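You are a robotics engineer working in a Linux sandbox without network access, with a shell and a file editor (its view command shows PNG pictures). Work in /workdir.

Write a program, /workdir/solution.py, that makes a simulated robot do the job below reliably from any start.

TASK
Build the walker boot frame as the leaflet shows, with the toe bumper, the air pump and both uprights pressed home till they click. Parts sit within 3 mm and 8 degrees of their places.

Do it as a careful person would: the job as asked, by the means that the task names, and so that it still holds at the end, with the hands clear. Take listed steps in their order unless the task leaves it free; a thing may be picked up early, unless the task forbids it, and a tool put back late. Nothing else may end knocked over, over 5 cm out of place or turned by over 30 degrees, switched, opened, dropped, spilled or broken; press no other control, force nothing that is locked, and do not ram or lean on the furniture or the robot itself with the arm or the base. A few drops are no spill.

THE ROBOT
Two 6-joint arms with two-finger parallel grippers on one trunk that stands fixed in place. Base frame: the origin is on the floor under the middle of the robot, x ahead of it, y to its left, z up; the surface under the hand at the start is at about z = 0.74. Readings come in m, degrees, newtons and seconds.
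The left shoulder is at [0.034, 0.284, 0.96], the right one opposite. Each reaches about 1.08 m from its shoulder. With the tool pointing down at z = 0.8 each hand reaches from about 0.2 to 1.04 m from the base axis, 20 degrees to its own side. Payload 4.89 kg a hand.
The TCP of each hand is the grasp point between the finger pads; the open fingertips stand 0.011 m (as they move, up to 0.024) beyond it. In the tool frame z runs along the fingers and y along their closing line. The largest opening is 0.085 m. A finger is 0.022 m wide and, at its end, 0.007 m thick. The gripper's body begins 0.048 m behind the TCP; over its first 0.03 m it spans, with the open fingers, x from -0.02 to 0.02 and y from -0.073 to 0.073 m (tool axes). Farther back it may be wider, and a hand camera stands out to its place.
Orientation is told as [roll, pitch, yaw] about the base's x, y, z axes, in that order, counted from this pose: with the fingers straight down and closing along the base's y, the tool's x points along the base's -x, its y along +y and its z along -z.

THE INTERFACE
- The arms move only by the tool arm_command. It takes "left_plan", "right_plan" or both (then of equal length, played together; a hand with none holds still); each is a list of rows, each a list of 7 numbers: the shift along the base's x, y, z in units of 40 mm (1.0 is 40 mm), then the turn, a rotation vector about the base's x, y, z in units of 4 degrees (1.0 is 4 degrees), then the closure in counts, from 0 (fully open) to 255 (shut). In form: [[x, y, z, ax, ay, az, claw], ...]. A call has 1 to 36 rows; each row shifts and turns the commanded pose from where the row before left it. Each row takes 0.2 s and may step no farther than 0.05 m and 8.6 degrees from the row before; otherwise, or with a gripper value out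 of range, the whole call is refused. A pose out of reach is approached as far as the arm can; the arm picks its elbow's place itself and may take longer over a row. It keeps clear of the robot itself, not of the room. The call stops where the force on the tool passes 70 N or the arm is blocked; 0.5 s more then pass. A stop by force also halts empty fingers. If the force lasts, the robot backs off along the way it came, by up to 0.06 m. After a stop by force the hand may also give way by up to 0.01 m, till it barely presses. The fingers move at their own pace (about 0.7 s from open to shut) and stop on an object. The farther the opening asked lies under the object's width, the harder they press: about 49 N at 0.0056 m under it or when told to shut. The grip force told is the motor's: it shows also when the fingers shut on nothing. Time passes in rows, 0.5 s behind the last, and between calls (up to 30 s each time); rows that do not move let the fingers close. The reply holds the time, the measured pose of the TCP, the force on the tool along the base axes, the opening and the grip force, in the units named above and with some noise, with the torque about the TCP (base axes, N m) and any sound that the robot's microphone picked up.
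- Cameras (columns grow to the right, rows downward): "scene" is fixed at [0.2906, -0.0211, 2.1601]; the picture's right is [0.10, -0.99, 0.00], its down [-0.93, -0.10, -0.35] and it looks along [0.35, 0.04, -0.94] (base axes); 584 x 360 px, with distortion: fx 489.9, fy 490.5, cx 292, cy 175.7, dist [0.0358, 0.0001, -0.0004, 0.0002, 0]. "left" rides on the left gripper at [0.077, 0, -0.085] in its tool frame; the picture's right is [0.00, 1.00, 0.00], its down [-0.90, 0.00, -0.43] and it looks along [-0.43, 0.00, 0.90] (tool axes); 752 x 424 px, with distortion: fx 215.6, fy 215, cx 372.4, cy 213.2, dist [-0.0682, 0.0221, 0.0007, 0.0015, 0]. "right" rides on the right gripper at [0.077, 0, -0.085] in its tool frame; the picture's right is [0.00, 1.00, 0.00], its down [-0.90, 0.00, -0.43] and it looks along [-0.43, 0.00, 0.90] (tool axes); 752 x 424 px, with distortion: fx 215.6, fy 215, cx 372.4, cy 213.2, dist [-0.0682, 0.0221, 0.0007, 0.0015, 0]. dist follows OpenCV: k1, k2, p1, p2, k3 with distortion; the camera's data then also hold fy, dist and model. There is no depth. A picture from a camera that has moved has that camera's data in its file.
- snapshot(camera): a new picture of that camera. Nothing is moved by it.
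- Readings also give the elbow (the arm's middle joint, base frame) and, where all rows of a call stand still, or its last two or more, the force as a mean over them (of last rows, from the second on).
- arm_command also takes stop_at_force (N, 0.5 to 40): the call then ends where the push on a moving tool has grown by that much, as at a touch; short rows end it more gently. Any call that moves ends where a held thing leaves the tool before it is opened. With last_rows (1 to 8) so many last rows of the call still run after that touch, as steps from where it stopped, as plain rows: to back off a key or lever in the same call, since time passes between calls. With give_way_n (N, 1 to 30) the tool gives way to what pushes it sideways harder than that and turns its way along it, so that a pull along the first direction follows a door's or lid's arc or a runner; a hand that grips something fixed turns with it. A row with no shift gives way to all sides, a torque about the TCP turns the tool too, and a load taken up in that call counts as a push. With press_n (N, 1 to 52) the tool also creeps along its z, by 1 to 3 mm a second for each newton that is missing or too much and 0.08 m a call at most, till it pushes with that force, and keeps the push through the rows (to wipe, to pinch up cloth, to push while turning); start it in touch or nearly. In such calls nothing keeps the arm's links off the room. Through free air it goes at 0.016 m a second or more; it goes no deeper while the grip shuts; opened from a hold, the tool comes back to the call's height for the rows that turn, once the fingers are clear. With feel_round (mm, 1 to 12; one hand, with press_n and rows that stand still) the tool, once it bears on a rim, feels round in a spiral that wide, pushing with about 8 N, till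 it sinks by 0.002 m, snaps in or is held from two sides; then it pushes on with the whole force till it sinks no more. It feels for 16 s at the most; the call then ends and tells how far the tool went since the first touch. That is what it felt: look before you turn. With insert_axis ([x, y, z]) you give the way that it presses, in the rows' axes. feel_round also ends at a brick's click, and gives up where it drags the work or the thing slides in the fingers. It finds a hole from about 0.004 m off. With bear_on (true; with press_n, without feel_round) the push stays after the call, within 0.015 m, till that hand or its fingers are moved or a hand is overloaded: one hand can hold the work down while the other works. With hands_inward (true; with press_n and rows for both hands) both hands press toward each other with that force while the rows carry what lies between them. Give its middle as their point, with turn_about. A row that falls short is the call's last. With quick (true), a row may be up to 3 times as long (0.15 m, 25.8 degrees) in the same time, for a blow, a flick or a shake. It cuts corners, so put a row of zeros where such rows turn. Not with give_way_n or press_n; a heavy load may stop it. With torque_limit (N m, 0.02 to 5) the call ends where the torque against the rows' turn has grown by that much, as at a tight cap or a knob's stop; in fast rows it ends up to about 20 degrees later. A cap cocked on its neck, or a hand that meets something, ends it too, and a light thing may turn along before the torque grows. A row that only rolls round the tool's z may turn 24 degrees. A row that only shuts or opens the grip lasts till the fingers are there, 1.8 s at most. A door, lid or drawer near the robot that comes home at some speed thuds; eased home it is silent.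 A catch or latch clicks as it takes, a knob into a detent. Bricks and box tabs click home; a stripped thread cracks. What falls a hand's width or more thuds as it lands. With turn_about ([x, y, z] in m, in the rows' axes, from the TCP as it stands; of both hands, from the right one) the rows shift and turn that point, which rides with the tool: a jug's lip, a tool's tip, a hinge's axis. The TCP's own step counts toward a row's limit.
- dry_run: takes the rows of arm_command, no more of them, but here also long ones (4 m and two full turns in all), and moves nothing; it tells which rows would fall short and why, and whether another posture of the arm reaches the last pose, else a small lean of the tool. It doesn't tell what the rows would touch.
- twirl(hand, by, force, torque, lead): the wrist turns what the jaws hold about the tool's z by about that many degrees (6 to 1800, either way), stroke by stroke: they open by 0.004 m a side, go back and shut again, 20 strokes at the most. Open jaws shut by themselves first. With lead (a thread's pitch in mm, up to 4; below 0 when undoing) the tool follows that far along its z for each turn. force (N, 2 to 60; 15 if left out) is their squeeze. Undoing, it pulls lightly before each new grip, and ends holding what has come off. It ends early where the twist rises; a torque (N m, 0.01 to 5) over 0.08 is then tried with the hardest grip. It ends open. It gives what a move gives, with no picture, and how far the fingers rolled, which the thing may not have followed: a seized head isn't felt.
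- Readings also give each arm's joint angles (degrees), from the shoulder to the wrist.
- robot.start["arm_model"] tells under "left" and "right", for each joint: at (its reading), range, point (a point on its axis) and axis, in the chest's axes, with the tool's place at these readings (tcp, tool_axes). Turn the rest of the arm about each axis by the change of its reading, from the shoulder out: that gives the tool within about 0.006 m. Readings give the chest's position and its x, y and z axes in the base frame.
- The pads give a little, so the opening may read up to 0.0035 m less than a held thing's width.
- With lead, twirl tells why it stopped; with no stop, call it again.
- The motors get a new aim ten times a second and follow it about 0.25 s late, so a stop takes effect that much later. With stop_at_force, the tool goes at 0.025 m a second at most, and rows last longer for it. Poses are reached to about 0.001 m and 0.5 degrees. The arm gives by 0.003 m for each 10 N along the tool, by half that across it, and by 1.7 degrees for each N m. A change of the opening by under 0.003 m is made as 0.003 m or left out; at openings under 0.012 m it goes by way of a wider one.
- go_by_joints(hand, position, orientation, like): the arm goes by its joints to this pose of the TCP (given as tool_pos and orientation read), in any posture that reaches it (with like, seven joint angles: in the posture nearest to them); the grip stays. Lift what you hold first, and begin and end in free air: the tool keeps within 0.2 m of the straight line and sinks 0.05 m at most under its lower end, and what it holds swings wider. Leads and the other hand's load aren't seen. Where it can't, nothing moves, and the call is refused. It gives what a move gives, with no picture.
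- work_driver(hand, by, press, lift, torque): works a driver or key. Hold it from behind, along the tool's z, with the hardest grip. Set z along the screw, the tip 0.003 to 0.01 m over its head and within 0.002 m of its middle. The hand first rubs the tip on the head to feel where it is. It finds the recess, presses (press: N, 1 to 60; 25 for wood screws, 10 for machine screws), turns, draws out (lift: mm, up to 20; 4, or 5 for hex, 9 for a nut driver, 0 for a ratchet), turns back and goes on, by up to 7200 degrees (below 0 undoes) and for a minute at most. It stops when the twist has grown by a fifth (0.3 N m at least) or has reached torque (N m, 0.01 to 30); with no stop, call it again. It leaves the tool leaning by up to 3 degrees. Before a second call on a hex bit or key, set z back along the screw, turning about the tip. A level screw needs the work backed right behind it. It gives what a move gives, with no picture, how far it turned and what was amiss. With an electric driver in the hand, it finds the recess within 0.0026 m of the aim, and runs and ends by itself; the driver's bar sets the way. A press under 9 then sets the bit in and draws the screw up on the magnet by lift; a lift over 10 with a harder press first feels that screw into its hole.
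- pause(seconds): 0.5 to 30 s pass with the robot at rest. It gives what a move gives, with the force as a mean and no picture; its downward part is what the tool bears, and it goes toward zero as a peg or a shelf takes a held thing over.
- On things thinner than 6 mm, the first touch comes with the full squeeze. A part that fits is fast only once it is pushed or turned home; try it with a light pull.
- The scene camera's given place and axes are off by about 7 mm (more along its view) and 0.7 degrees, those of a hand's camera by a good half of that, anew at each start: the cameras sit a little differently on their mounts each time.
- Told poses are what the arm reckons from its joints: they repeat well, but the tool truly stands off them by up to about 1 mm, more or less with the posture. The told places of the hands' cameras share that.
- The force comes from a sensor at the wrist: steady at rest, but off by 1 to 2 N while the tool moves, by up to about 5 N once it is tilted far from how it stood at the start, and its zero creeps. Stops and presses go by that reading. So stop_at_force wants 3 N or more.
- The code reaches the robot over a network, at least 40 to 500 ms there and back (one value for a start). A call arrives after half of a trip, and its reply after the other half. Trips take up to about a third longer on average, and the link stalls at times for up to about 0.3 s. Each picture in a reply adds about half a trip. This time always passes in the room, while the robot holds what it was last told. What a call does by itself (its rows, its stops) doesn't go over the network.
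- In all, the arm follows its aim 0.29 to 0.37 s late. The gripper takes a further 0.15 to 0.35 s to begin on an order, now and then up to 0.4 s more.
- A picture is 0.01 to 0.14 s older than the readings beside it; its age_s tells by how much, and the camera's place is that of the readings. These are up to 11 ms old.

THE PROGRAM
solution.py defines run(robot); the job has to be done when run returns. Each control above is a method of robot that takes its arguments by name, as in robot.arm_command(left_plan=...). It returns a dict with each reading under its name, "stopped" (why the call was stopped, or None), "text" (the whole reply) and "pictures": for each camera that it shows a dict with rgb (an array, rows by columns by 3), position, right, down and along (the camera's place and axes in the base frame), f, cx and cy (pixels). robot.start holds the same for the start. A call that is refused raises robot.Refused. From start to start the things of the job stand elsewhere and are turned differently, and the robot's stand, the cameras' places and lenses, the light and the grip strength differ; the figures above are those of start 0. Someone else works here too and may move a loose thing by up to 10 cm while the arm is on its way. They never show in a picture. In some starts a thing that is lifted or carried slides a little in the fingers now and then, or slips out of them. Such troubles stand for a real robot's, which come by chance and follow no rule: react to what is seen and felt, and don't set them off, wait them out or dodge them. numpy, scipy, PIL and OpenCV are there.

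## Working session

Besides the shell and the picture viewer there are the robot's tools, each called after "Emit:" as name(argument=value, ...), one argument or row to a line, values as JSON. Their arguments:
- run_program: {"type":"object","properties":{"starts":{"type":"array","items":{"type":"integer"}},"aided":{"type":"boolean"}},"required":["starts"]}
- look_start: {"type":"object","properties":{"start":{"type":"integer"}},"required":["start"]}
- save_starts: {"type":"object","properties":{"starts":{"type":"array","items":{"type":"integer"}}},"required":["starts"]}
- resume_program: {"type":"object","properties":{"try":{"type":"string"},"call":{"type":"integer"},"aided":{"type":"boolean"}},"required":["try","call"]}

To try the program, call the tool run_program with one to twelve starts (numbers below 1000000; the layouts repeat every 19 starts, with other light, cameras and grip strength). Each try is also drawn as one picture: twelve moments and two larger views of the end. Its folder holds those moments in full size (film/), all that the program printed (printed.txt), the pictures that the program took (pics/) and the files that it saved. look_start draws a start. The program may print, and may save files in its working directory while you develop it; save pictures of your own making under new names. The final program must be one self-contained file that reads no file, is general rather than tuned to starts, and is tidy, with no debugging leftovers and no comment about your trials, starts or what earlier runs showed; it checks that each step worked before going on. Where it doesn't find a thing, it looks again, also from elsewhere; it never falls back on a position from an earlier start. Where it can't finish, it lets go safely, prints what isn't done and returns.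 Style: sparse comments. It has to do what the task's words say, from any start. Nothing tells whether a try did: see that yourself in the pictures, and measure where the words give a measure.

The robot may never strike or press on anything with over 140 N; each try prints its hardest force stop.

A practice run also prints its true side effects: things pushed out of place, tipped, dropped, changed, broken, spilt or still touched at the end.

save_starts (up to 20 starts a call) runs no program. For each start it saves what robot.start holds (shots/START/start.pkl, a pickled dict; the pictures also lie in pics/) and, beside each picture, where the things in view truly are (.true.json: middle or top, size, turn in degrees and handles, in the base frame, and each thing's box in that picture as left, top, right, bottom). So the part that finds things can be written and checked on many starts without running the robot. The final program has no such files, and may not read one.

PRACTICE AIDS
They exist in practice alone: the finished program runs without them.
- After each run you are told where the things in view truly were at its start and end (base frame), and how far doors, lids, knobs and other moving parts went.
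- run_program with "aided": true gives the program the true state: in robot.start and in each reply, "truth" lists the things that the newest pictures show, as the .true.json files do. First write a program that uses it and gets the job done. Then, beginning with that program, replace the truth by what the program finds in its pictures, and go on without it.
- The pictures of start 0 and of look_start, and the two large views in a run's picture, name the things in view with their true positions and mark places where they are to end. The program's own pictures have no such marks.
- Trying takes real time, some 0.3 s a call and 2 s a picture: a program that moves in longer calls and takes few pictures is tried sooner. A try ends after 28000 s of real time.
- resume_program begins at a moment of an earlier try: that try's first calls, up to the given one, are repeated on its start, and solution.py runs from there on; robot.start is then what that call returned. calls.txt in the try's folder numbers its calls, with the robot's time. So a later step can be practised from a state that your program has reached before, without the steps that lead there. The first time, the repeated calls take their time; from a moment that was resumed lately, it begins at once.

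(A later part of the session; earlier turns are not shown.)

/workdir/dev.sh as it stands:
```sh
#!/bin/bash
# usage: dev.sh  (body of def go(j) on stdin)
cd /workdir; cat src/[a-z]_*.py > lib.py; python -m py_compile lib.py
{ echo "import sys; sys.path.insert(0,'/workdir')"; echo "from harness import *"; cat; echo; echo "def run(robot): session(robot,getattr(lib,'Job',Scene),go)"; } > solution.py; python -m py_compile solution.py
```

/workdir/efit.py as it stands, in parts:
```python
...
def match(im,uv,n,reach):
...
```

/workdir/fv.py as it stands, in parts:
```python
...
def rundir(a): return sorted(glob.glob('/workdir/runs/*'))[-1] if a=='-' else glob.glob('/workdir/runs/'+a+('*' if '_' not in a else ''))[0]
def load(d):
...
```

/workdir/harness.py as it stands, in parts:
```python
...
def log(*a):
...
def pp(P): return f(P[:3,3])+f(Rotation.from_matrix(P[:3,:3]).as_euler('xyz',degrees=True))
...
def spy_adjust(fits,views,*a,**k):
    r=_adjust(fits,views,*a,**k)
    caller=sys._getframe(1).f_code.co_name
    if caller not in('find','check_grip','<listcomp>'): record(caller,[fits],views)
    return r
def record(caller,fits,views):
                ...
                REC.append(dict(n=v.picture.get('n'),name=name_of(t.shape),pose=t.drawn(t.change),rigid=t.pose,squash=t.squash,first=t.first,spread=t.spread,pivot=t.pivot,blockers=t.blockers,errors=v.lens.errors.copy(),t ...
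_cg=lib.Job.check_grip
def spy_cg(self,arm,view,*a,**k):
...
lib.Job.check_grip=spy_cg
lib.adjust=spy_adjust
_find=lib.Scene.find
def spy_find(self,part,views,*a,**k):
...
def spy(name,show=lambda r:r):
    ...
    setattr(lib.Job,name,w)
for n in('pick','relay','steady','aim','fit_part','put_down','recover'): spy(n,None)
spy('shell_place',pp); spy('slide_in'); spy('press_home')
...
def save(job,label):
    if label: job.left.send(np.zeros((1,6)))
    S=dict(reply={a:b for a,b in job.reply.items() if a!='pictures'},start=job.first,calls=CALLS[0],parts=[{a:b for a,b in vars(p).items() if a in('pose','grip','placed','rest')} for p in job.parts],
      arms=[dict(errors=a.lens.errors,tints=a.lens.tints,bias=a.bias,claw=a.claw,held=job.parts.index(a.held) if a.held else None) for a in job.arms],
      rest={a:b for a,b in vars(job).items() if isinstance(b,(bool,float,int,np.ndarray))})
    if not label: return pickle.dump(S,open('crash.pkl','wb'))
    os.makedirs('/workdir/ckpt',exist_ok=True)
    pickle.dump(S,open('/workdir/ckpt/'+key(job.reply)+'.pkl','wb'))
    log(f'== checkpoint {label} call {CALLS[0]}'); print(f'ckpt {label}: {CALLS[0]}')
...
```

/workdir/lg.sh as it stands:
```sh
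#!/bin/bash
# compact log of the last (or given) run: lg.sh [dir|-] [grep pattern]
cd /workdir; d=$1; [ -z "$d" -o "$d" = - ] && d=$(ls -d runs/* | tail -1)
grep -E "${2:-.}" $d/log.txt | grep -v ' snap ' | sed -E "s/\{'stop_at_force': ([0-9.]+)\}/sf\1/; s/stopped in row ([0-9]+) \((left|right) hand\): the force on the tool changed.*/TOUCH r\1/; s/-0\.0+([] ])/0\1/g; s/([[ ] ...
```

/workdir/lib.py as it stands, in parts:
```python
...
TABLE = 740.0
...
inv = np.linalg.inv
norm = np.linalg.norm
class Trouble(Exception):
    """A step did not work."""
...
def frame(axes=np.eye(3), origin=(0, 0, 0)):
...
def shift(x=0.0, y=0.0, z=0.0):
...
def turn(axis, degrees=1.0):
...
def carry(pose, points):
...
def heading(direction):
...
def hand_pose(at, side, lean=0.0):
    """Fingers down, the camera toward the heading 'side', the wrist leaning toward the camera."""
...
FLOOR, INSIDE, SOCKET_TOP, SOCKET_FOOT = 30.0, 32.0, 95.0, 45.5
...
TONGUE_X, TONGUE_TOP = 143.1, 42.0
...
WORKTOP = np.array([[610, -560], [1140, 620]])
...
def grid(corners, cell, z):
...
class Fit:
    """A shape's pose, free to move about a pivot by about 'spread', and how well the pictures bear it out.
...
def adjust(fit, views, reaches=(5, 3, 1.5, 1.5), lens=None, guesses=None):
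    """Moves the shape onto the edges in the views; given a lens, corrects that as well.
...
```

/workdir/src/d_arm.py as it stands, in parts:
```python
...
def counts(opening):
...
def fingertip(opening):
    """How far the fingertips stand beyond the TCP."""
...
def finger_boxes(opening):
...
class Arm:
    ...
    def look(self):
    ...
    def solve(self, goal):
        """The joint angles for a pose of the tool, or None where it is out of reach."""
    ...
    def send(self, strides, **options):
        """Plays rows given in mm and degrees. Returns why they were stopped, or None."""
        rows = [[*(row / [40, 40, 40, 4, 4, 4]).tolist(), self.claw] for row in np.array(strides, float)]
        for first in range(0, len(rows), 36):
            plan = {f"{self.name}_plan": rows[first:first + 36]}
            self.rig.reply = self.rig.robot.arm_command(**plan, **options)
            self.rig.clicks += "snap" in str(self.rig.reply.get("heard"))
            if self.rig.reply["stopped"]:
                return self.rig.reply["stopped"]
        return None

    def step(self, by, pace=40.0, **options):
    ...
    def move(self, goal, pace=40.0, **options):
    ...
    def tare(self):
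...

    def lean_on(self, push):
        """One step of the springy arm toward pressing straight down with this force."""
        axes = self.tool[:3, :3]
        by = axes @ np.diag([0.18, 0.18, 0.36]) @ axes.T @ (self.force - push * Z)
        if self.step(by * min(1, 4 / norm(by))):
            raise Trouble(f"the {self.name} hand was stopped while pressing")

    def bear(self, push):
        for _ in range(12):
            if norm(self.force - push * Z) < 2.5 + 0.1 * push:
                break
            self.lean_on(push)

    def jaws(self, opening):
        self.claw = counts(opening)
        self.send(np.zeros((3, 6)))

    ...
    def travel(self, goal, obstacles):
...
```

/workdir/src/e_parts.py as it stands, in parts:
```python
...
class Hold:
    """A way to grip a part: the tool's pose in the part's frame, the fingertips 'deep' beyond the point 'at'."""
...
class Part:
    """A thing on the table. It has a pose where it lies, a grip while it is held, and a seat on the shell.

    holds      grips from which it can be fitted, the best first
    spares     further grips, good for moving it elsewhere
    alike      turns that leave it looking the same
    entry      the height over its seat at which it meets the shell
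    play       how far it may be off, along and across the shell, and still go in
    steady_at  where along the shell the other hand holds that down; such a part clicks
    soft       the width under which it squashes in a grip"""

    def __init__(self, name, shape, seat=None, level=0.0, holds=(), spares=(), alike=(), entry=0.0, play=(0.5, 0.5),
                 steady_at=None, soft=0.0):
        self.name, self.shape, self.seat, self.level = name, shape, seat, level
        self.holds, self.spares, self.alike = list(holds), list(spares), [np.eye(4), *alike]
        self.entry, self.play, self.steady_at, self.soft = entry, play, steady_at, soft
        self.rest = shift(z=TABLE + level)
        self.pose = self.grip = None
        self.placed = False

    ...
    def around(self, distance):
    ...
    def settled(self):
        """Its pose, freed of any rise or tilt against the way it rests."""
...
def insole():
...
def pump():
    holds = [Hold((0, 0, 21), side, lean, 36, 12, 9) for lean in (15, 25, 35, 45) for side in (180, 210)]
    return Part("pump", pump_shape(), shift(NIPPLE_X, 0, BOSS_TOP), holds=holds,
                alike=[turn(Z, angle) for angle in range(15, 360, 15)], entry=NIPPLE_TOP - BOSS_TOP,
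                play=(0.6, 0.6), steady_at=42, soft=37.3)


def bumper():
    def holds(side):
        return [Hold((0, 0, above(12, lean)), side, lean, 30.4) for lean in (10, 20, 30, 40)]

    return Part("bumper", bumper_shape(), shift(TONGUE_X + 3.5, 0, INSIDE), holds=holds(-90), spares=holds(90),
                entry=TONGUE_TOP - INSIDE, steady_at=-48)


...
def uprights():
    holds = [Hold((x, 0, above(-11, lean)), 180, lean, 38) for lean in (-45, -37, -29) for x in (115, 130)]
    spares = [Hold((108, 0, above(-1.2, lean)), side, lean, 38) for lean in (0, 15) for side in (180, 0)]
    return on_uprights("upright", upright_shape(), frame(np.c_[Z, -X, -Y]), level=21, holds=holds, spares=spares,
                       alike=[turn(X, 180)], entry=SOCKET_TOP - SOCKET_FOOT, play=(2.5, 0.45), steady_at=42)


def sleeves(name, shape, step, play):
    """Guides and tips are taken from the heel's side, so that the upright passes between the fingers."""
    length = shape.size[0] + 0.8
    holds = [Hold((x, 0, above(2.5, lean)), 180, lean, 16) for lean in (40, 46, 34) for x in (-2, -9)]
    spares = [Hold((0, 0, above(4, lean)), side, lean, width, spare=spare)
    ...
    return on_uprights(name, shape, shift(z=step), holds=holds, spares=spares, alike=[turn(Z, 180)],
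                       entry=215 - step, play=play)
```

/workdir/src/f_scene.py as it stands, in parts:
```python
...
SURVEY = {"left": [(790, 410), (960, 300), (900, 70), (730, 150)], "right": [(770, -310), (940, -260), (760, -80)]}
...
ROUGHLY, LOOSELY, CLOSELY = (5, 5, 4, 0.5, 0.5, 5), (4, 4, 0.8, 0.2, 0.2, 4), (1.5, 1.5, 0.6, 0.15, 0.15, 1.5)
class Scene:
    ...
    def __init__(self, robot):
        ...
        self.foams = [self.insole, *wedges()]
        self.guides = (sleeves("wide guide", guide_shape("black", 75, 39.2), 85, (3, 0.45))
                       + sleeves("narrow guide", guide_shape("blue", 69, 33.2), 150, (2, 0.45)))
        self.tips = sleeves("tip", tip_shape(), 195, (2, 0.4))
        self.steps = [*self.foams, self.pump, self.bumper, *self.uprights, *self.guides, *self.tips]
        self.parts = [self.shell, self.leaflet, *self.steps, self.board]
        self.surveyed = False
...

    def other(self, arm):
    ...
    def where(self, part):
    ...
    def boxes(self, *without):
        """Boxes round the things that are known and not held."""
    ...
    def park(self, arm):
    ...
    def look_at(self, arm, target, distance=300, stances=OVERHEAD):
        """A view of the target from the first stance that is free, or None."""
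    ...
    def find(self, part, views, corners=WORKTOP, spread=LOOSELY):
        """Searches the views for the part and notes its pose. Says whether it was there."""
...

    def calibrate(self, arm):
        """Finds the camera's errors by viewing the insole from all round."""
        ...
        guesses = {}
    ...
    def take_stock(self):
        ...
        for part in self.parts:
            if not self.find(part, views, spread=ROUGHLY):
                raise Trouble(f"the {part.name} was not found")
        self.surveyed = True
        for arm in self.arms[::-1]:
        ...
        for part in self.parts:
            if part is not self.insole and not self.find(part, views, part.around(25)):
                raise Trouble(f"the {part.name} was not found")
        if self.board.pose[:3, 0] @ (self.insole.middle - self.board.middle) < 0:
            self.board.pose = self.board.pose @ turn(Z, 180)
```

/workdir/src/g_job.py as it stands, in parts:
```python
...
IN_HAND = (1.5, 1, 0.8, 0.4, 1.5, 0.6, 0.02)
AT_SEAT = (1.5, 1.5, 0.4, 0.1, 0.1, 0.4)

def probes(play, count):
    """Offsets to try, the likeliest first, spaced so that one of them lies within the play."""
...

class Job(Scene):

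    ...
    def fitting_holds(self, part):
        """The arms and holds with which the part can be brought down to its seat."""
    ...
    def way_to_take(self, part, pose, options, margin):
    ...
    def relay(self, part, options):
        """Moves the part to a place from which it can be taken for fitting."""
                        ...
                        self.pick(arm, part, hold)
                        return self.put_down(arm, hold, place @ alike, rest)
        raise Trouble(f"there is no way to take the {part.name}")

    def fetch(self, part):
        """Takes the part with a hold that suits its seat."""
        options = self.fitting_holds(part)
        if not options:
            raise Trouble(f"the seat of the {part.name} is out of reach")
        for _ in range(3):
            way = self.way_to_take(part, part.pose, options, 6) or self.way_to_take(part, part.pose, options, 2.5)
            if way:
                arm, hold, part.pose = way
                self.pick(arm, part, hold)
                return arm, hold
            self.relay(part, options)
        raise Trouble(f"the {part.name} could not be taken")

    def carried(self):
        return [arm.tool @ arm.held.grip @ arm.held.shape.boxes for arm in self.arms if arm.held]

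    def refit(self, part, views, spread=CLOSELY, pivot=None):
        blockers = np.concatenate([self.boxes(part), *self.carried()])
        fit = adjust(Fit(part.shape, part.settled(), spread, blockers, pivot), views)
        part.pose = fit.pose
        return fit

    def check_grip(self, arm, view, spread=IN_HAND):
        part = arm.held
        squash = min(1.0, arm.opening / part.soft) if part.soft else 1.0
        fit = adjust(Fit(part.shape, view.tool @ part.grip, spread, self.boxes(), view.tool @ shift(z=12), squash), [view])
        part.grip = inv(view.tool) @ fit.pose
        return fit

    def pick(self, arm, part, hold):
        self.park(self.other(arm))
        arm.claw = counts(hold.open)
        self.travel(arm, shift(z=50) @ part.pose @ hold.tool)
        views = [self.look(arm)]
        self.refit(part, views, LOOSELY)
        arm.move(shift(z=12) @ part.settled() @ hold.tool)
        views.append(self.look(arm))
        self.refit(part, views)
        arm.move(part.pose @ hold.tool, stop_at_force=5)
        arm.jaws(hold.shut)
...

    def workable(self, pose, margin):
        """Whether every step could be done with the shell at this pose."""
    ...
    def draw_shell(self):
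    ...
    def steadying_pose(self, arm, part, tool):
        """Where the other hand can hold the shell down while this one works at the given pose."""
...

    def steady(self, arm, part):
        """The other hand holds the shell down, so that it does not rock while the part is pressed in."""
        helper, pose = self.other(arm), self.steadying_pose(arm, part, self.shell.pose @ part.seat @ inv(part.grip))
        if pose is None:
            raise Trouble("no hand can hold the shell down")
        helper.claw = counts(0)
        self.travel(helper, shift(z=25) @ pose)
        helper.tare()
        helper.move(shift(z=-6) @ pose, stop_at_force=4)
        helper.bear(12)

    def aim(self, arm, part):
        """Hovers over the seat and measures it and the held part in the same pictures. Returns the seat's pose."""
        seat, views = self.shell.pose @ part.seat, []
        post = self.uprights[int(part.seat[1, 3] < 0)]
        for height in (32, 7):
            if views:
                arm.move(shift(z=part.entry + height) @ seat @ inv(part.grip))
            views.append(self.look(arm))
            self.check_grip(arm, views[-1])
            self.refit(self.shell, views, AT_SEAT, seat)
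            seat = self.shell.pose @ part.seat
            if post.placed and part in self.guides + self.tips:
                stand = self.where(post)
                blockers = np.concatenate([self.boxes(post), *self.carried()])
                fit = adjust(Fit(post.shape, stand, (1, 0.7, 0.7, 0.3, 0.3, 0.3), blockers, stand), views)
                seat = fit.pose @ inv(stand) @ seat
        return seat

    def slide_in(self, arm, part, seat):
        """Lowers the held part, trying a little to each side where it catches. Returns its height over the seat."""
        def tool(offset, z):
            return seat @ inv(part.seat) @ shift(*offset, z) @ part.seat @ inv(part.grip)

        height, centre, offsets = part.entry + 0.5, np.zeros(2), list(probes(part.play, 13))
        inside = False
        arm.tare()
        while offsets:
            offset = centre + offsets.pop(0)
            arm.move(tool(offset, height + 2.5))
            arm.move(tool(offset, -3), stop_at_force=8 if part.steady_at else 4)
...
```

```bash
cd /workdir && cp -r src /tmp/src_ctx3 && python - <<'E'
s=open('src/d_arm.py').read()
s=s.replace("""            self.rig.clicks += "snap" in str(self.rig.reply.get("heard"))
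""","""            sounds = str(self.rig.reply.get("heard"))
            self.rig.clicks += sounds.count("snap") - sounds.count("pop")
""")
a=s.index("    def lean_on(self, push):"); b=s.index("    def jaws(self, opening):")
s=s[:a]+'''    def lean_on(self, push):
        """One step of the springy arm toward pressing straight down with this force."""
        axes = self.tool[:3, :3]
        by = axes @ np.diag([0.22, 0.22, 0.45]) @ axes.T @ (self.force - push * Z)
        self.step(by * min(1, 6 / norm(by)))

    def bear(self, push):
        for _ in range(14):
            if norm(self.force - push * Z) < 3.5 + 0.1 * push:
                break
            self.lean_on(push)

'''+s[b:]
open('src/d_arm.py','w').write(s)

s=open('src/e_parts.py').read()
s=s.replace("""    play       how far it may be off, along and across the shell, and still go in
    steady_at  where along the shell the other hand holds that down; such a part clicks
""","""    play       how far it may be off, along and across the shell, and still go in
    shoulder   the height over its seat of a step that it has to pass
    clicks     whether it is pressed home
    steady_at  where along the shell the other hand holds that down meanwhile
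""")
s=s.replace("""                 steady_at=None, soft=0.0):""","""                 shoulder=None, clicks=False, steady_at=None, soft=0.0):""")
s=s.replace("""        self.entry, self.play, self.steady_at, self.soft = entry, play, steady_at, soft
""","""        self.entry, self.play, self.shoulder = entry, play, shoulder
        self.clicks, self.steady_at, self.soft = clicks, steady_at, soft
""")
s=s.replace("self.pose = self.grip = None","self.pose = self.grip = self.hold = None")
s=s.replace("play=(0.6, 0.6), steady_at=42","play=(0.6, 0.6), clicks=True, steady_at=42")
s=s.replace("entry=TONGUE_TOP - INSIDE, steady_at=-48","entry=TONGUE_TOP - INSIDE, clicks=True, steady_at=-48")
s=s.replace("play=(2.5, 0.45), steady_at=42","play=(2.5, 0.45), clicks=True")
s=s.replace("def sleeves(name, shape, step, play):","def sleeves(name, shape, step, shoulder=None):")
s=s.replace("entry=215 - step, play=play)","entry=215 - step, play=(2.5, 0.45), shoulder=shoulder)")
open('src/e_parts.py','w').write(s)

s=open('src/f_scene.py').read()
s=s.replace("85, (3, 0.45))","85, shoulder=65)").replace("150, (2, 0.45))","150)").replace("195, (2, 0.4))","195)")
s=s.replace("""        self.parts = [self.shell""","""        self.sleeves = self.guides + self.tips
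        self.parts = [self.shell""")
a=s.index("    def calibrate(self, arm):")
s=s[:a]+'''    def locate(self, part, near):
        """Searches for the part from above a place, then from all over the table."""
        places = [*SURVEY["left"], *SURVEY["right"]]
        for place in [np.clip(near[:2], *WORKTOP), *sorted(places, key=lambda place: norm(place - near[:2]))]:
            arm = min(self.arms, key=lambda arm: (bool(arm.held), norm(arm.pivots[0, :2] - place)))
            self.park(self.other(arm))
            view = self.look_at(arm, np.array([*place, TABLE]))
            if view and self.find(part, [view], np.add(place, [[-220], [220]])):
                return
        raise Trouble(f"the {part.name} was not found")

'''+s[a:]
s=s.replace("""            if not self.find(part, views, spread=ROUGHLY):
                raise Trouble(f"the {part.name} was not found")
""","""            if not self.find(part, views, spread=ROUGHLY):
                self.locate(part, WORKTOP.mean(0))
""")
s=s.replace("""            self.park(self.other(arm))
            if not self.calibrate(arm):
                raise Trouble(f"the {arm.name} camera could not be checked against the insole")
""","""            for _ in range(3):
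                self.park(self.other(arm))
                if self.calibrate(arm):
                    break
                arm.lens.errors = np.zeros(10)
                self.locate(self.insole, self.insole.middle)
            else:
                raise Trouble(f"the {arm.name} camera could not be checked against the insole")
""")
s=s.replace("""part.around(25)):
                raise Trouble(f"the {part.name} was not found")
""","""part.around(25)):
                self.locate(part, part.middle)
""")
open('src/f_scene.py','w').write(s)

s=open('src/g_job.py').read()
a=s.index("def probes(play, count):"); b=s.index("class Job(Scene):")
s=s[:a]+s[b:]
a=s.index("    def fetch(self, part):"); b=s.index("    def workable(self, pose, margin):")
s=s[:a]+'''    def fetch(self, part):
        """Takes the part with a hold that suits its seat. Returns the arm that holds it."""
        for arm in self.arms:
            if arm.held is part:
                return arm
        options = self.fitting_holds(part)
        if not options:
            raise Trouble(f"the seat of the {part.name} is out of reach")
        for _ in range(3):
            way = self.way_to_take(part, part.pose, options, 6) or self.way_to_take(part, part.pose, options, 2.5)
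            if way:
                arm, hold, part.pose = way
                self.pick(arm, part, hold)
                return arm
            self.relay(part, options)
        raise Trouble(f"the {part.name} could not be taken")

    def carried(self):
        return [arm.tool @ arm.held.grip @ arm.held.shape.boxes for arm in self.arms if arm.held]

    def refit(self, part, views, spread=CLOSELY, pivot=None):
        blockers = np.concatenate([self.boxes(part), *self.carried()])
        fit = adjust(Fit(part.shape, part.settled(), spread, blockers, pivot), views)
        if fit.support < 0.45:
            raise Trouble(f"the {part.name} is not where it was")
        part.pose = fit.pose

    def check_grip(self, arm, view):
        part = arm.held
        squash = min(1.0, arm.opening / part.soft) if part.soft else 1.0
        fit = Fit(part.shape, view.tool @ part.grip, IN_HAND, self.boxes(), view.tool @ shift(z=12), squash)
        adjust(fit, [view])
        if fit.support < 0.45:
            raise Trouble(f"the {part.name} has left its place in the fingers")
        part.grip = inv(view.tool) @ fit.pose

    def pick(self, arm, part, hold):
        self.park(self.other(arm))
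        arm.claw = counts(hold.open)
        self.travel(arm, shift(z=50) @ part.pose @ hold.tool)
        views = [self.look(arm)]
        self.refit(part, views, LOOSELY)
        if arm.move(shift(z=12) @ part.settled() @ hold.tool, stop_at_force=5):
            raise Trouble(f"something is in the way of the {part.name}")
        views.append(self.look(arm))
        self.refit(part, views)
        arm.move(part.pose @ hold.tool, stop_at_force=5)
        arm.jaws(hold.shut)
        miss = inv(arm.tool) @ part.pose @ hold.tool
        part.grip, part.hold, arm.held = shift(miss[0, 3], 0, miss[2, 3]) @ inv(hold.tool), hold, part
        if part is not self.shell:
            arm.step(25 * Z)
            self.check_grip(arm, self.look(arm))

    def release(self, arm, opening):
        part = arm.held
        part.pose, part.grip, arm.held = arm.tool @ part.grip, None, None
        arm.jaws(opening)

    def put_down(self, arm, place, rest):
        part = arm.held
        self.travel(arm, shift(z=25) @ place @ inv(part.grip))
        self.check_grip(arm, self.look(arm))
        arm.move(shift(z=-3) @ place @ inv(part.grip), stop_at_force=3.5)
        self.release(arm, part.hold.open)
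        part.rest = rest
        arm.step(45 * Z)

'''+s[b:]
s=s.replace("return self.put_down(arm, hold, place @ alike, rest)","return self.put_down(arm, place @ alike, rest)")
a=s.index("    def steady(self, arm, part):")
s=s[:a]+'''    def steady(self, arm, part):
        """The other hand comes to rest on the shell, so that this does not rock while the part is pressed in."""
        pose = self.steadying_pose(arm, part, self.shell.pose @ part.seat @ inv(part.grip))
        if pose is None:
            raise Trouble("no hand can hold the shell down")
        self.touch(self.other(arm), pose)
        self.other(arm).bear(12)

    def touch(self, arm, pose):
        arm.claw = counts(0)
        self.travel(arm, shift(z=25) @ pose)
        arm.tare()
        arm.move(shift(z=-6) @ pose, stop_at_force=4)

    def post(self, part):
        return self.uprights[int(part.seat[1, 3] < 0)]

    def fit_post(self, part, view, spread):
        """How the upright under the part stands off its reckoned pose, as a fit."""
        post = self.post(part)
        stand = self.where(post)
        blockers = np.concatenate([self.boxes(post), *self.carried()])
        return adjust(Fit(post.shape, stand, spread, blockers, stand @ shift(x=200)), [view])

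    def aim(self, arm, part):
        """Hovers over the seat and measures it and the held part in the same pictures. Returns the seat's pose."""
        views = []
        for height in (32, 7):
            arm.move(shift(z=part.entry + height) @ self.shell.pose @ part.seat @ inv(part.grip))
            views.append(self.look(arm))
            self.check_grip(arm, views[-1])
            self.refit(self.shell, views, AT_SEAT, self.shell.pose @ part.seat)
        seat = self.shell.pose @ part.seat
        if part in self.sleeves:
            self.aim_from_aside(arm, part)
            fit = self.fit_post(part, views[-1], (0.1, 0.1, 0.7, 0.03, 0.2, 0.03))
            seat = fit.pose @ inv(fit.first) @ seat
        return seat

    def aim_from_aside(self, arm, part):
        """The holding hand sees an upright edge on; the other one sees how the part stands along its width."""
        top, facing = carry(self.where(self.post(part)), 215 * X), heading(-self.shell.pose[:3, 1])
        stances = [(facing + side, lean) for side in (20, 35, 5) for lean in (35, 25, 45)]
        view = self.look_at(self.other(arm), top, 240, stances)
        if view is None:
            return
        view.fingers = np.concatenate([view.tool @ finger_boxes(self.other(arm).opening),
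                                       arm.tool @ finger_boxes(arm.opening)])
        post = self.fit_post(part, view, (2, 2, 0.1, 0.03, 0.03, 0.2))
        seen = post.pose @ inv(post.first) @ arm.tool
        fit = adjust(Fit(part.shape, seen @ part.grip, (2, 0.05, 2, 0.03, 2, 0.03), self.boxes(), seen), [view])
        if min(post.support, fit.support) > 0.5:
            part.grip = inv(seen) @ fit.pose

    def slide_in(self, arm, part, seat):
        """Lowers the held part to its seat. Returns the height over the seat at which it stops."""
        upright = seat @ inv(part.seat)
        force = 8 if part.clicks else 3.5

        def tool(offset, z):
            return upright @ shift(*offset, z) @ part.seat @ inv(part.grip)

        def place():
            return (arm.tool[:3, 3] - tool((0, 0), 0)[:3, 3]) @ upright[:3, :3]

        def feel_past(level, play, doubt):
            """Where the part catches on an edge, tries the likeliest offset that is not yet ruled out."""
            offsets = grid([[-3, -3], [3.05, 3.05]], 0.1, 0)[..., :2]
            chance = np.exp(-0.5 * ((offsets / doubt) ** 2).sum(2))
            for _ in range(10):
                odds = cv2.GaussianBlur(chance, (0, 0), 3)
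                offset = offsets[np.unravel_index(odds.argmax(), odds.shape)]
                for z in (4, 3, 2):
                    arm.move(tool(offset, level + z), stop_at_force=force)
                    if (abs(place()[:2] - offset) < np.multiply(play, 0.55)).all():
                        break
                arm.move(tool(offset, level - 9), stop_at_force=force)
                if place()[2] < level - 3.5:
                    return offset
                chance[(abs(offsets - place()[:2]) < play).all(2)] *= 0.1
            raise Trouble(f"the {part.name} does not go on")

        arm.tare()
        offset = feel_past(part.entry, part.play, 0.8)
        if part.shoulder:
            offset = feel_past(part.shoulder, (0.45, 9), (0.7, 0.01))
        arm.move(tool(offset, -3), stop_at_force=force)
        return place()[2]

    def press_home(self, arm, most=56):
        """Presses harder and harder until something clicks. Says whether it did."""
        for _ in range(16):
            if self.clicks >= self.clicks_due or arm.force[2] > most:
                break
            arm.lean_on(arm.force[2] + 10)
        arm.bear(0)
        return self.clicks >= self.clicks_due

    def secure(self, post):
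        """Presses an upright home again that has come out of its catch."""
        top = self.where(post) @ shift(x=215 + 4 * self.tips[self.uprights.index(post)].placed)
        hold = Hold((0, 0, 0), heading(self.shell.pose[:3, 1]) + 180, 0, 0)
        for arm, lean in itertools.product(self.arms, (0, 10, 20, 30)):
            pose = hand_pose(top[:3, 3], heading(-self.shell.pose[:3, 1]), lean) @ shift(z=-fingertip(0))
            if arm.solve(pose) is not None and arm.solve(shift(z=25) @ pose) is not None:
                self.park(self.other(arm))
                self.touch(arm, pose)
                self.press_home(arm)
                arm.step(25 * Z)
                return

    def fit_part(self, part):
        arm = self.fetch(part)
        helper = self.other(arm)
        self.travel(arm, shift(z=part.entry + 32) @ self.shell.pose @ part.seat @ inv(part.grip))
        if part.steady_at:
            self.steady(arm, part)
        self.clicks_due = self.clicks + part.clicks
        height = self.slide_in(arm, part, self.aim(arm, part))
        if part.steady_at:
            helper.bear(28)
        if part.clicks and not self.press_home(arm):
            raise Trouble(f"the {part.name} did not click")
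        self.release(arm, part.hold.width + 4 if part in self.foams else part.hold.open)
        part.placed = True
        arm.step(-45 * arm.tool[:3, 2])
        if part.steady_at:
            helper.step(50 * Z)
        if self.clicks < self.clicks_due:
            self.secure(self.post(part))

    def recover(self, part):
        """Lifts the hands clear and looks for the shell and the part anew."""
        for arm in self.arms:
            arm.step(30 * Z)
        near = self.where(part)[:3, 3]
        for arm in self.arms:
            if arm.held:
                try:
                    self.check_grip(arm, self.look(arm))
                except Trouble:
                    near = arm.tool[:3, 3]
                    self.release(arm, part.hold.open)
                    part.pose = None
        if part.grip is None:
            self.locate(part, near)

    def build(self):
        self.take_stock()
        self.draw_shell()
        for part in self.steps:
            self.persist(part)

    def persist(self, part):
        for _ in range(4):
            try:
                return self.fit_part(part)
            except Trouble as trouble:
                print(f"Trying again: {trouble}.")
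                self.recover(part)
        raise Trouble(f"the {part.name} could not be fitted")
'''
s=s.replace("        hold = Hold((0, 0, 0), heading(self.shell.pose[:3, 1]) + 180, 0, 0)\n","")
open('src/g_job.py','w').write(s)

s=open('harness.py').read()
s=s.replace("for n in('pick','relay','steady','aim','fit_part','put_down','recover'): spy(n,None)","for n in('pick','relay','steady','aim','aim_from_aside','fit_part','put_down','recover','secure','locate'): spy(n,None)")
s=s.replace("if a in('pose','grip','placed','rest')","if a in('pose','grip','placed','rest','hold')")
s=s.replace("""    if caller not in('find','check_grip','<listcomp>'): record(caller,[fits],views)""","""    if caller not in('find','<listcomp>'): record(caller.replace('check_',''),[fits],views)""")
a=s.index("_cg=lib.Job.check_grip"); b=s.index("lib.adjust=spy_adjust")
s=s[:a]+s[b:]
s=s.replace("lib.adjust=spy_adjust","lib.adjust=spy_adjust\nlib.print=lambda *a: (log('!!',*a),print(*a))")
open('harness.py','w').write(s)
E
./dev.sh <<'E'
def go(j):
    for p in j.sleeves[1:]:
        j.persist(p); log('END',pp(inv(j.shell.pose@p.seat)@p.pose)); save(j,p.name)
E
```

```text
(no output)
```

Emit:
resume_program(
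  try="runs/022_start0",
  call=330,
)

```text
start 0: the program ran to its end; ended at 917 s after 163 calls; force stops 0; side effects: none; picture: runs/027_start0/film.png
truly, at the start (base frame, m): boot shell middle [0.902, 0.089, 0.787], turned -94.0 degrees; foam insole middle [0.726, -0.091, 0.762], turned -91.0 degrees; green heel wedge middle [0.802, 0.469, 0.744], turned -98.0 degrees; yellow heel wedge middle [0.906, 0.406, 0.744], turned -115.0 degrees; red heel wedge middle [0.688, 0.439, 0.744], turned -67.0 degrees; wide strap guide middle [0.683, -0.346, 0.754], turned -108.0 degrees; narrow strap guide middle [0.793, -0.314, 0.754], turned -74.0 degrees; upright tip middle [0.961, -0.21, 0.752], turned -101.0 degrees; wide strap guide middle [0.74, -0.333, 0.754], turned -92.0 degrees; narrow strap guide middle [0.852, -0.345, 0.754], turned -102.0 degrees; upright tip middle [0.932, -0.364, 0.752], turned -125.0 degrees; toe bumper middle [0.884, -0.169, 0.758], turned -96.0 degrees; air pump middle [1.047, 0.268, 0.757], turned -98.0 degrees; boot upright middle [0.695, 0.19, 0.761], turned -1.0 degrees; boot upright middle [0.771, 0.188, 0.761], turned -1.0 degrees; boot parts board middle [0.73, 0.042, 0.749], turned -91.0 degrees
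truly, at the end (base frame, m): boot shell middle [0.896, 0.081, 0.787], turned -78.0 degrees; foam insole middle [0.898, 0.075, 0.776], turned -78.0 degrees; green heel wedge middle [0.887, 0.124, 0.784], turned -78.0 degrees; yellow heel wedge middle [0.883, 0.137, 0.793], turned -78.0 degrees; red heel wedge middle [0.881, 0.15, 0.802], turned -78.0 degrees; wide strap guide middle [0.827, 0.114, 0.884], turned -78.0 degrees; narrow strap guide middle [0.946, 0.14, 0.949], turned -78.0 degrees; upright tip middle [0.826, 0.114, 0.996], turned -79.0 degrees; wide strap guide middle [0.946, 0.14, 0.884], turned -78.0 degrees; narrow strap guide middle [0.826, 0.114, 0.949], turned -78.0 degrees; upright tip middle [0.945, 0.14, 0.996], turned -79.0 degrees; toe bumper middle [0.926, -0.063, 0.79], turned -79.0 degrees; air pump middle [0.865, 0.225, 0.817], turned -176.0 degrees; boot upright middle [0.826, 0.114, 0.893], turned -78.0 degrees; boot upright middle [0.946, 0.139, 0.892], turned -78.0 degrees; boot parts board middle [0.73, 0.042, 0.749], turned -91.0 degrees
ckpt near wide guide: 356
ckpt far narrow guide: 380
ckpt near narrow guide: 417
ckpt far tip: 454
ckpt near tip: 493
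```

```bash
cd /workdir && W=130 ./lg.sh - '>> (fit_part|relay|aim_from|secure|locate)|<<|Err|Troub|heard|LEFT|stopped|END|!!|fit.(aim|fit_post)|TOUCH'
```

```text
>> fit_part near wide guide
>> aim_from_aside left near wide guide
 fit[fit_post] far upright v[345] sup0.90 n135 tinge-0.98 d[-1.09 -0.62 0 0 0.01 -0.66 0] [826.3 116.5 783.3][101.9 -89.3 -90.1]
 fit[aim_from_aside] far wide guide v[345] sup0.76 n89 tinge0.67 d[0.09 0 0.24 0 0.03 0 0.00] [826.7 113.3 1005.3][0.2 0.5 -78.4]
 fit[fit_post] far upright v[343] sup0.75 n120 tinge-0.35 d[0 0.01 -0.13 0.01 -0.05 0 0] [826.9 114.9 784.4][170.4 -89.8 -158.6]
#353 t630.1 L n2 [-0.2 -0.1 -59.7] c231 sf3.5 -> [823.1 130.8 897.9] F[-0.4 2.0 3.6] w16.1 g34 TOUCH 
<< slide_in 0.16083874564389167
END [0.2 0.4 0.1][0.3 0.3 0]
>> fit_part far narrow guide
>> aim_from_aside left far narrow guide
 fit[fit_post] far upright v[372] sup0.88 n103 tinge-0.90 d[-1.20 -0.67 -0.01 0 0 -0.37 0] [945.9 140.7 783.5][112.3 -89.6 -100.5]
 fit[aim_from_aside] far narrow guide v[372] sup0.93 n81 tinge0.56 d[0.60 0 -1.43 0 0.62 0 0] [945.7 141.4 1005.7][0 1.0 -78.0]
 fit[fit_post] far upright v[370] sup0.75 n74 tinge0.28 d[0 0.01 0.04 0.01 -0.01 0 0] [946.0 140.1 784.7][177.2 -89.8 -165.3]
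#377 t677.2 L n2 [0.6 0.3 -59.7] c231 sf3.5 -> [941.8 158.4 962.7] F[-0.7 1.8 4.2] w16.1 g34 TOUCH 
<< slide_in -0.016352878701379255
END [0 -0.2 0][0.1 0.1 -0.2]
>> fit_part near narrow guide
>> relay near narrow guide 
#392 t707.3 R n1 [0.2 0.8 -27.3][0 0 -1] c231 sf3.5 -> [732.2 50.1 776.0] F[0 2.1 -0.4] w16.1 g34 TOUCH 
>> aim_from_aside left near narrow guide
 fit[fit_post] far upright v[411] sup0.82 n104 tinge-0.86 d[-1.53 0.95 0.03 0 0.01 -0.28 0] [826.5 115.8 782.9][93.1 -89.6 -81.2]
 fit[aim_from_aside] far narrow guide v[411] sup0.84 n82 tinge0.43 d[-0.74 0 -0.32 0 0.61 0 0] [826.3 114.9 1005.6][-0.2 1.3 -77.8
 fit[fit_post] far upright v[409] sup0.79 n84 tinge-0.24 d[0 0.02 0.28 0 0.08 0 0] [826.4 113.8 784.4][61.5 -89.9 -49.7]
#413 t751.3 L n1 [0.2 -0.2 -12.7] c231 sf3.5 -> [823.8 131.9 1018.9] F[-0.3 2.9 2.3] w16.1 g35 {'heard': 'pop'} 
#414 t754.8 L n2 [-0.9 -0.1 -59.0] c231 sf3.5 -> [822.2 131.7 963.5] F[-0.7 2.1 3.5] w16.1 g34 TOUCH {'heard': 'snap'} 
<< slide_in 0.5714484614577405
END [0 -1.1 0.6][-0.2 -0.1 -0.1]
>> fit_part far tip
>> relay far tip 
#429 t785.1 R n1 [0.3 0.8 -27.4][-1 -0 1] c231 sf3.5 -> [732.5 49.1 777.1] F[-0.8 1.5 -0.4] w16.1 g36 TOUCH 
>> aim_from_aside left far tip
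 fit[fit_post] far upright v[448] sup0.91 n67 tinge-0.26 d[1.83 0.17 -0.01 0 0 -0.29 0] [945.9 140.8 786.3][124.5 -89.5 -112.8]
 fit[aim_from_aside] far tip v[448] sup0.97 n35 tinge0.75 d[0.53 0 3.12 0 0.55 0 0] [945.7 138.3 1005.3][0.2 1.2 -78.4]
 fit[fit_post] far upright v[446] sup0.93 n33 tinge0.01 d[0 0 -0.53 0 0.10 0 0] [946.3 139.6 784.4][147.7 -89.8 -136.0]
#451 t831.0 L n1 [0.2 0.3 -13.5] c231 sf3.5 -> [941.6 157.7 1012.2] F[-0.3 2.3 4.2] w16.1 g35 TOUCH 
<< slide_in 0.9146976991394598
END [0.1 0 0.9][-0.2 -0.1 -0.2]
>> fit_part near tip
>> relay near tip 
#466 t863.3 R n1 [0.3 0.9 -27.9] c231 sf3.5 -> [732.3 56.6 779.2] F[-0.3 0.7 -1.1] w16.1 g34 TOUCH 
>> aim_from_aside left near tip
 fit[fit_post] far upright v[485] sup0.87 n67 tinge-0.06 d[0.32 0.76 0.01 0 0.00 -0.57 0] [826.5 116.7 784.8][87.1 -89.4 -75.2]
 fit[aim_from_aside] far tip v[485] sup0.93 n35 tinge0.56 d[0.31 0 3.20 0 -0.26 0 0.00] [827.4 113.2 1004.1][-0.1 0 -77.7]
 fit[fit_post] far upright v[483] sup0.95 n35 tinge-0.47 d[0 0.00 0.48 0 0.15 0 0] [826.1 113.8 784.5][16.7 -89.8 -4.8]
#490 t912.5 L n1 [-0.4 -0.2 -14.5] c231 sf3.5 -> [823.0 132.1 1011.5] F[0.1 2.0 4.7] w16.1 g33 TOUCH 
<< slide_in 1.848614565538643
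END [0.2 0 1.9][0 -0.1 -0.1]
```

```bash
cd /workdir; python fv.py - 330 4 345 372 411 448:tip 448:upright 485:tip 446:tip 483:tip
```

```text
(no output)
```

View /workdir/v/a.png

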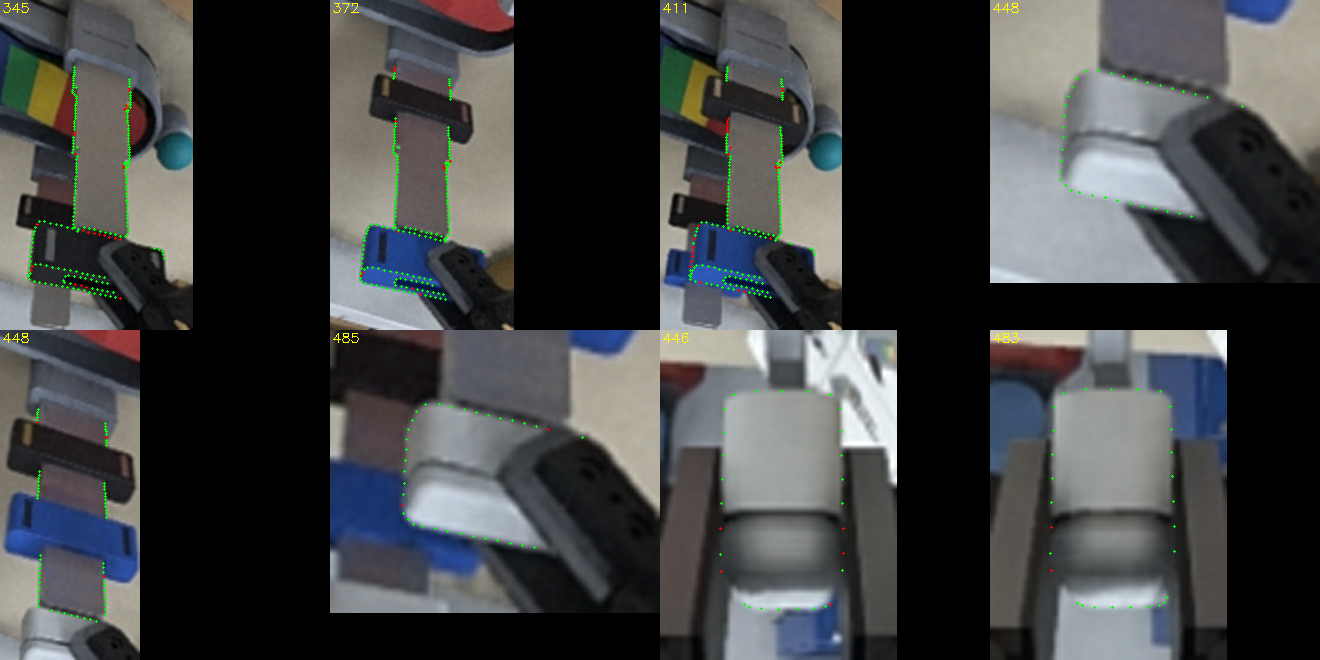

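View /workdir/runs/027_start0/film.png

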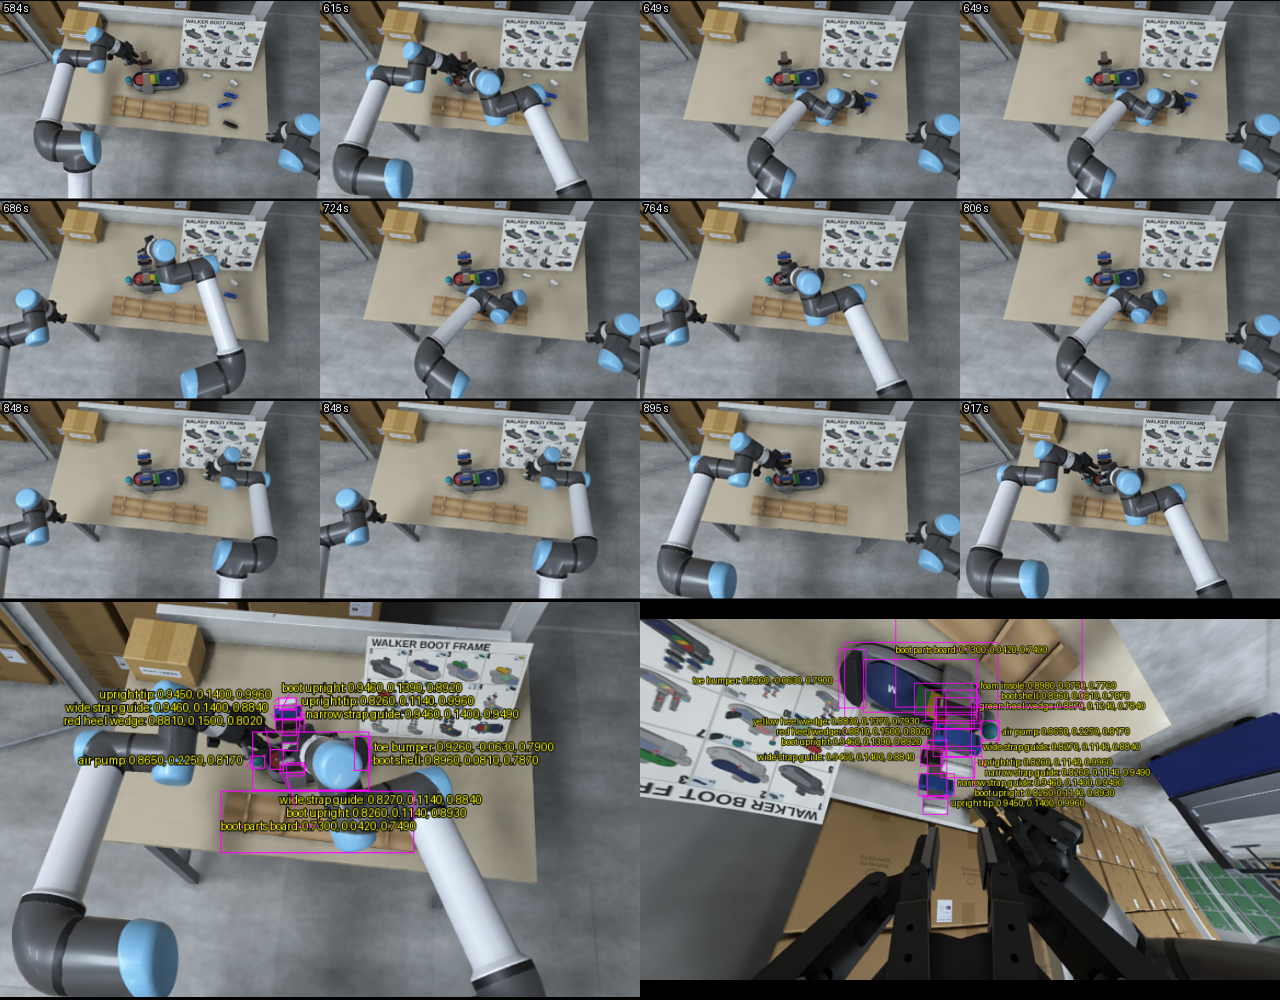

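```bash
cd /workdir && cat > /tmp/t.py <<'E'
import sys; sys.path.insert(0,'/workdir')
from fv import *
np.set_printoptions(precision=2,suppress=True,linewidth=200)
files,REC=load(rundir('027'))
for n in (345,372,411,448,485):
    rs=[r for r in REC if r['n']==n]; U,G=rs; v=view(files,U)
    tool=inv(U['rigid']@inv(U['first']))@G['pivot']; grip=inv(G['pivot'])@G['first']
    S=(U['first']@inv(frame(np.c_[Z,-X,-Y])))[:3,:3]
    for sp in [(2,2,.1,.03,.03,.2),(2,2,2,.03,.03,.03),(2,2,2,.3,.3,.3)]:
        post=adjust(Fit(SH[U['name']],U['first'],sp,U['blockers'],U['pivot']),[v])
        seen=post.pose@inv(post.first)@tool
        fit=adjust(Fit(SH[G['name']],seen@grip,(2,.05,2,.03,2,.03),G['blockers'],seen),[v])
        new=tool@inv(seen)@fit.pose; old=tool@grip
        print(n,G['name'],post.change[:6],'%.2f'%post.support,'->',S.T@(new[:3,3]-old[:3,3]),'%.2f %.2f'%(fit.change[4],fit.support))
# size of the tip on the table
import lib
for r in REC:
    if 'tip' in r['name'] and r['caller']=='refit':
        v=view(files,r); out=[]
        for ax in (0,1):
            piv=shift(*carry(r['rigid'],SH[r['name']].middle))@frame(r['rigid'][:3,:3])@turn(Z,-90*(ax==0))
            t=adjust(Fit(SH[r['name']],r['rigid'],(2,2,.3,.1,.1,2,.1),r['blockers'],piv),[v]); out+=[(1+t.change[6])*SH[r['name']].size[ax],t.support]
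        print(r['n'],np.array(out))
E
python /tmp/t.py; W=150 ./lg.sh | awk '/>> aim_from_aside left near narrow/,/END/' | grep '^#'
```

```text
345 far wide guide [-1.09 -0.62  0.   -0.    0.01 -0.66] 0.90 -> [ 0.07  0.   -0.25] 0.03 0.76
345 far wide guide [-0.18 -0.59  1.06  0.    0.01 -0.03] 0.72 -> [ 0.53 -0.   -0.42] 0.55 0.76
345 far wide guide [-1.07 -0.73  0.08  0.02  0.16 -0.7 ] 0.90 -> [-0.05  0.   -0.31] 0.04 0.76
372 far narrow guide [-1.2  -0.67 -0.01 -0.    0.   -0.37] 0.88 -> [-1.68  0.    0.5 ] 0.62 0.93
372 far narrow guide [-1.92 -0.06 -0.87 -0.    0.   -0.01] 0.87 -> [-1.08  0.    0.6 ] 0.91 0.92
372 far narrow guide [-1.94 -0.42 -0.81 -0.03  0.16 -0.4 ] 0.91 -> [-1.6   0.    0.58] 0.55 0.92
411 far narrow guide [-1.53  0.95  0.03  0.    0.01 -0.28] 0.82 -> [0.04 0.   0.53] 0.61 0.84
411 far narrow guide [-0.25  0.54  1.56  0.    0.01 -0.02] 0.83 -> [0.18 0.01 0.35] 0.75 0.82
411 far narrow guide [-0.17  0.27  1.7  -0.01  0.34 -0.27] 0.83 -> [-0.35  0.01  0.22] 0.68 0.83
448 far tip [ 1.83  0.17 -0.01 -0.    0.   -0.29] 0.91 -> [ 1.35 -0.01 -2.88] 0.55 0.97
448 far tip [ 1.6   0.42 -0.22  0.    0.01 -0.01] 0.88 -> [ 1.66 -0.01 -2.83] 0.76 0.97
448 far tip [ 1.06  0.4  -0.82 -0.01  0.14 -0.32] 0.90 -> [ 1.37 -0.01 -2.82] 0.52 0.97
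485 far tip [ 0.32  0.76  0.01  0.    0.   -0.57] 0.87 -> [ 1.97  0.   -2.56] -0.26 0.93
485 far tip [ 1.17  0.75  0.99  0.    0.01 -0.02] 0.75 -> [ 2.36  0.   -2.66] 0.16 0.93
485 far tip [ 0.62  0.48  0.42  0.03  0.18 -0.62] 0.85 -> [ 1.74  0.   -2.61] -0.22 0.93
420 [42.82  0.84 15.26  0.8 ]
420 [42.69  0.82 15.21  0.83]
422 [44.13  0.8  15.49  0.82]
434 [46.8   0.91 14.74  0.89]
434 [42.25  0.7  14.42  0.86]
436 [43.37  0.8  15.55  0.85]
457 [42.98  0.87 15.09  0.91]
457 [42.73  0.83 15.03  0.89]
459 [43.18  0.84 15.6   0.78]
471 [46.99  0.89 14.85  0.88]
471 [43.1   0.8  14.52  0.83]
473 [44.04  0.81 15.41  0.77]
#410 t748.1 R n19 [206.8 555.9 131.5][9 -33 33] c171 -> [767.7 76.9 1132.1] F[-2.2 -2.5 -3.0] w28.0 g0 
#412 t749.9 L n1 [0.1 -0.1 -4.0][-1 -0 -0] c231 sf3.5 -> [822.8 131.9 1031.6] F[-0.4 2.5 2.9] w16.1 g34 
#413 t751.3 L n1 [0.2 -0.2 -12.7] c231 sf3.5 -> [823.8 131.9 1018.9] F[-0.3 2.9 2.3] w16.1 g35 {'heard': 'pop'} 
#414 t754.8 L n2 [-0.9 -0.1 -59.0] c231 sf3.5 -> [822.2 131.7 963.5] F[-0.7 2.1 3.5] w16.1 g34 TOUCH {'heard': 'snap'} 
#415 t756.8 L n3 [0 0.0 0] c171 -> [822.1 131.8 963.5] F[-1.0 2.4 2.5] w28.0 g0 
#416 t758.4 L n2 [-6.1 28.9 34.0] c171 -> [816.4 160.0 997.2] F[-0.2 2.6 2.6] w28.0 g0 
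```

```bash
cd /workdir && cat > /tmp/t.py <<'E'
import sys; sys.path.insert(0,'/workdir')
from fv import *
np.set_printoptions(precision=2,suppress=True,linewidth=200)
files,REC=load(rundir('027'))
for n in (345,372,411,448,485):
    rs=[r for r in REC if r['n']==n]; U,G=rs; v=view(files,U)
    Sh=[r for r in REC if r['n']==n-2 and r['name']=='shell'][-1]
    piv=shift(*carry(U['first'],(50,0,0)))@frame(Sh['rigid'][:3,:3])
    t=adjust(Fit(SH['shell'],Sh['rigid'],(2,2,2,.5,.5,.5),Sh['blockers'],piv),[v])
    stand=t.pose@inv(t.first)@U['first']
    u=adjust(Fit(SH[U['name']],stand,(.3,.5,.1,.03,.03,1),U['blockers'],stand@shift(50)),[v])
    print(n,t.change[:6],'%.2f'%t.support,t.seen,'| upright',u.change[:6],'%.2f'%u.support)
print(REC[-1]['errors'],U['errors'])
E
python /tmp/t.py; cat > /tmp/sc.py <<'E'
import re,glob,numpy as np
np.set_printoptions(precision=2,suppress=True)
rows=[]
for fn in glob.glob('/workdir/runs/02[2-7]*/log.txt')+glob.glob('/workdir/runs/018*/log.txt'):
    last={};prev={}
    for l in open(fn):
        m=re.match(r'#\d+ t\S+ ([LR]) n(\d+) \[(.*?)\]\[(.*?)\] c\d+ (.*?)-> \[(.*?)\] F\[(.*?)\]',l)
        if not m: continue
        h=m[1]; d=np.array(m[3].split(),float); r=np.array(m[4].split(),float); p=np.array(m[6].split(),float); F=np.array(m[7].split(),float)
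        ok='TOUCH' not in l and np.linalg.norm(F)<4.5
        if ok and h in last and np.linalg.norm(d)<70 and abs(r).max()<1.1 and d[2]<-3:
            rows.append([*(p-last[h]-d),d[2],prev[h],'stop_at' in m[5]])
        if ok: last[h]=p; prev[h]=d[2]
        else: last.pop(h,None)
R=np.array(rows,float)
for nm,k in (('prev down, slow',(R[:,4]<-2)&(R[:,5]>0)),('prev down, fast',(R[:,4]<-2)&(R[:,5]==0)),('prev up',R[:,4]>1)):
    print(nm,k.sum(),R[k,:3].mean(0),R[k,:3].std(0))
E
python /tmp/sc.py
```

```text
345 [ 0.18 -1.04 -1.69 -0.09  0.3   0.03] 0.77 316 | upright [ 0.66  1.07 -0.06  0.    0.02 -0.42] 0.88
372 [-0.32 -1.19 -1.7   0.33  0.1  -0.33] 0.90 196 | upright [ 0.57 -0.12 -0.08 -0.    0.02 -0.53] 0.84
411 [ 0.16 -1.93 -0.53 -0.07  0.55  0.26] 0.76 317 | upright [ 0.24  1.13 -0.01  0.    0.01  0.29] 0.83
448 [-0.72 -1.62 -0.25  0.2   0.13 -0.1 ] 0.91 186 | upright [ 0.04 -0.07 -0.02 -0.    0.   -0.37] 0.85
485 [-1.14 -0.67 -0.52 -0.87  0.2  -0.26] 0.63 274 | upright [-0.39  1.    0.07  0.   -0.01 -0.15] 0.87
[ 2.53 -5.42  3.82 -0.29  0.38  0.11 -0.    0.37  0.5   0.  ] [-1.39 -3.85 -4.99  0.09  0.06  0.23  0.   -0.15  0.59  0.  ]
prev down, slow 36 [-0.11  0.02 -0.1 ] [0.4  0.4  0.35]
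prev down, fast 21 [0.12 0.12 0.13] [0.38 0.35 0.4 ]
prev up 10 [-0.02 -0.17 -0.04] [0.45 0.51 0.43]
```

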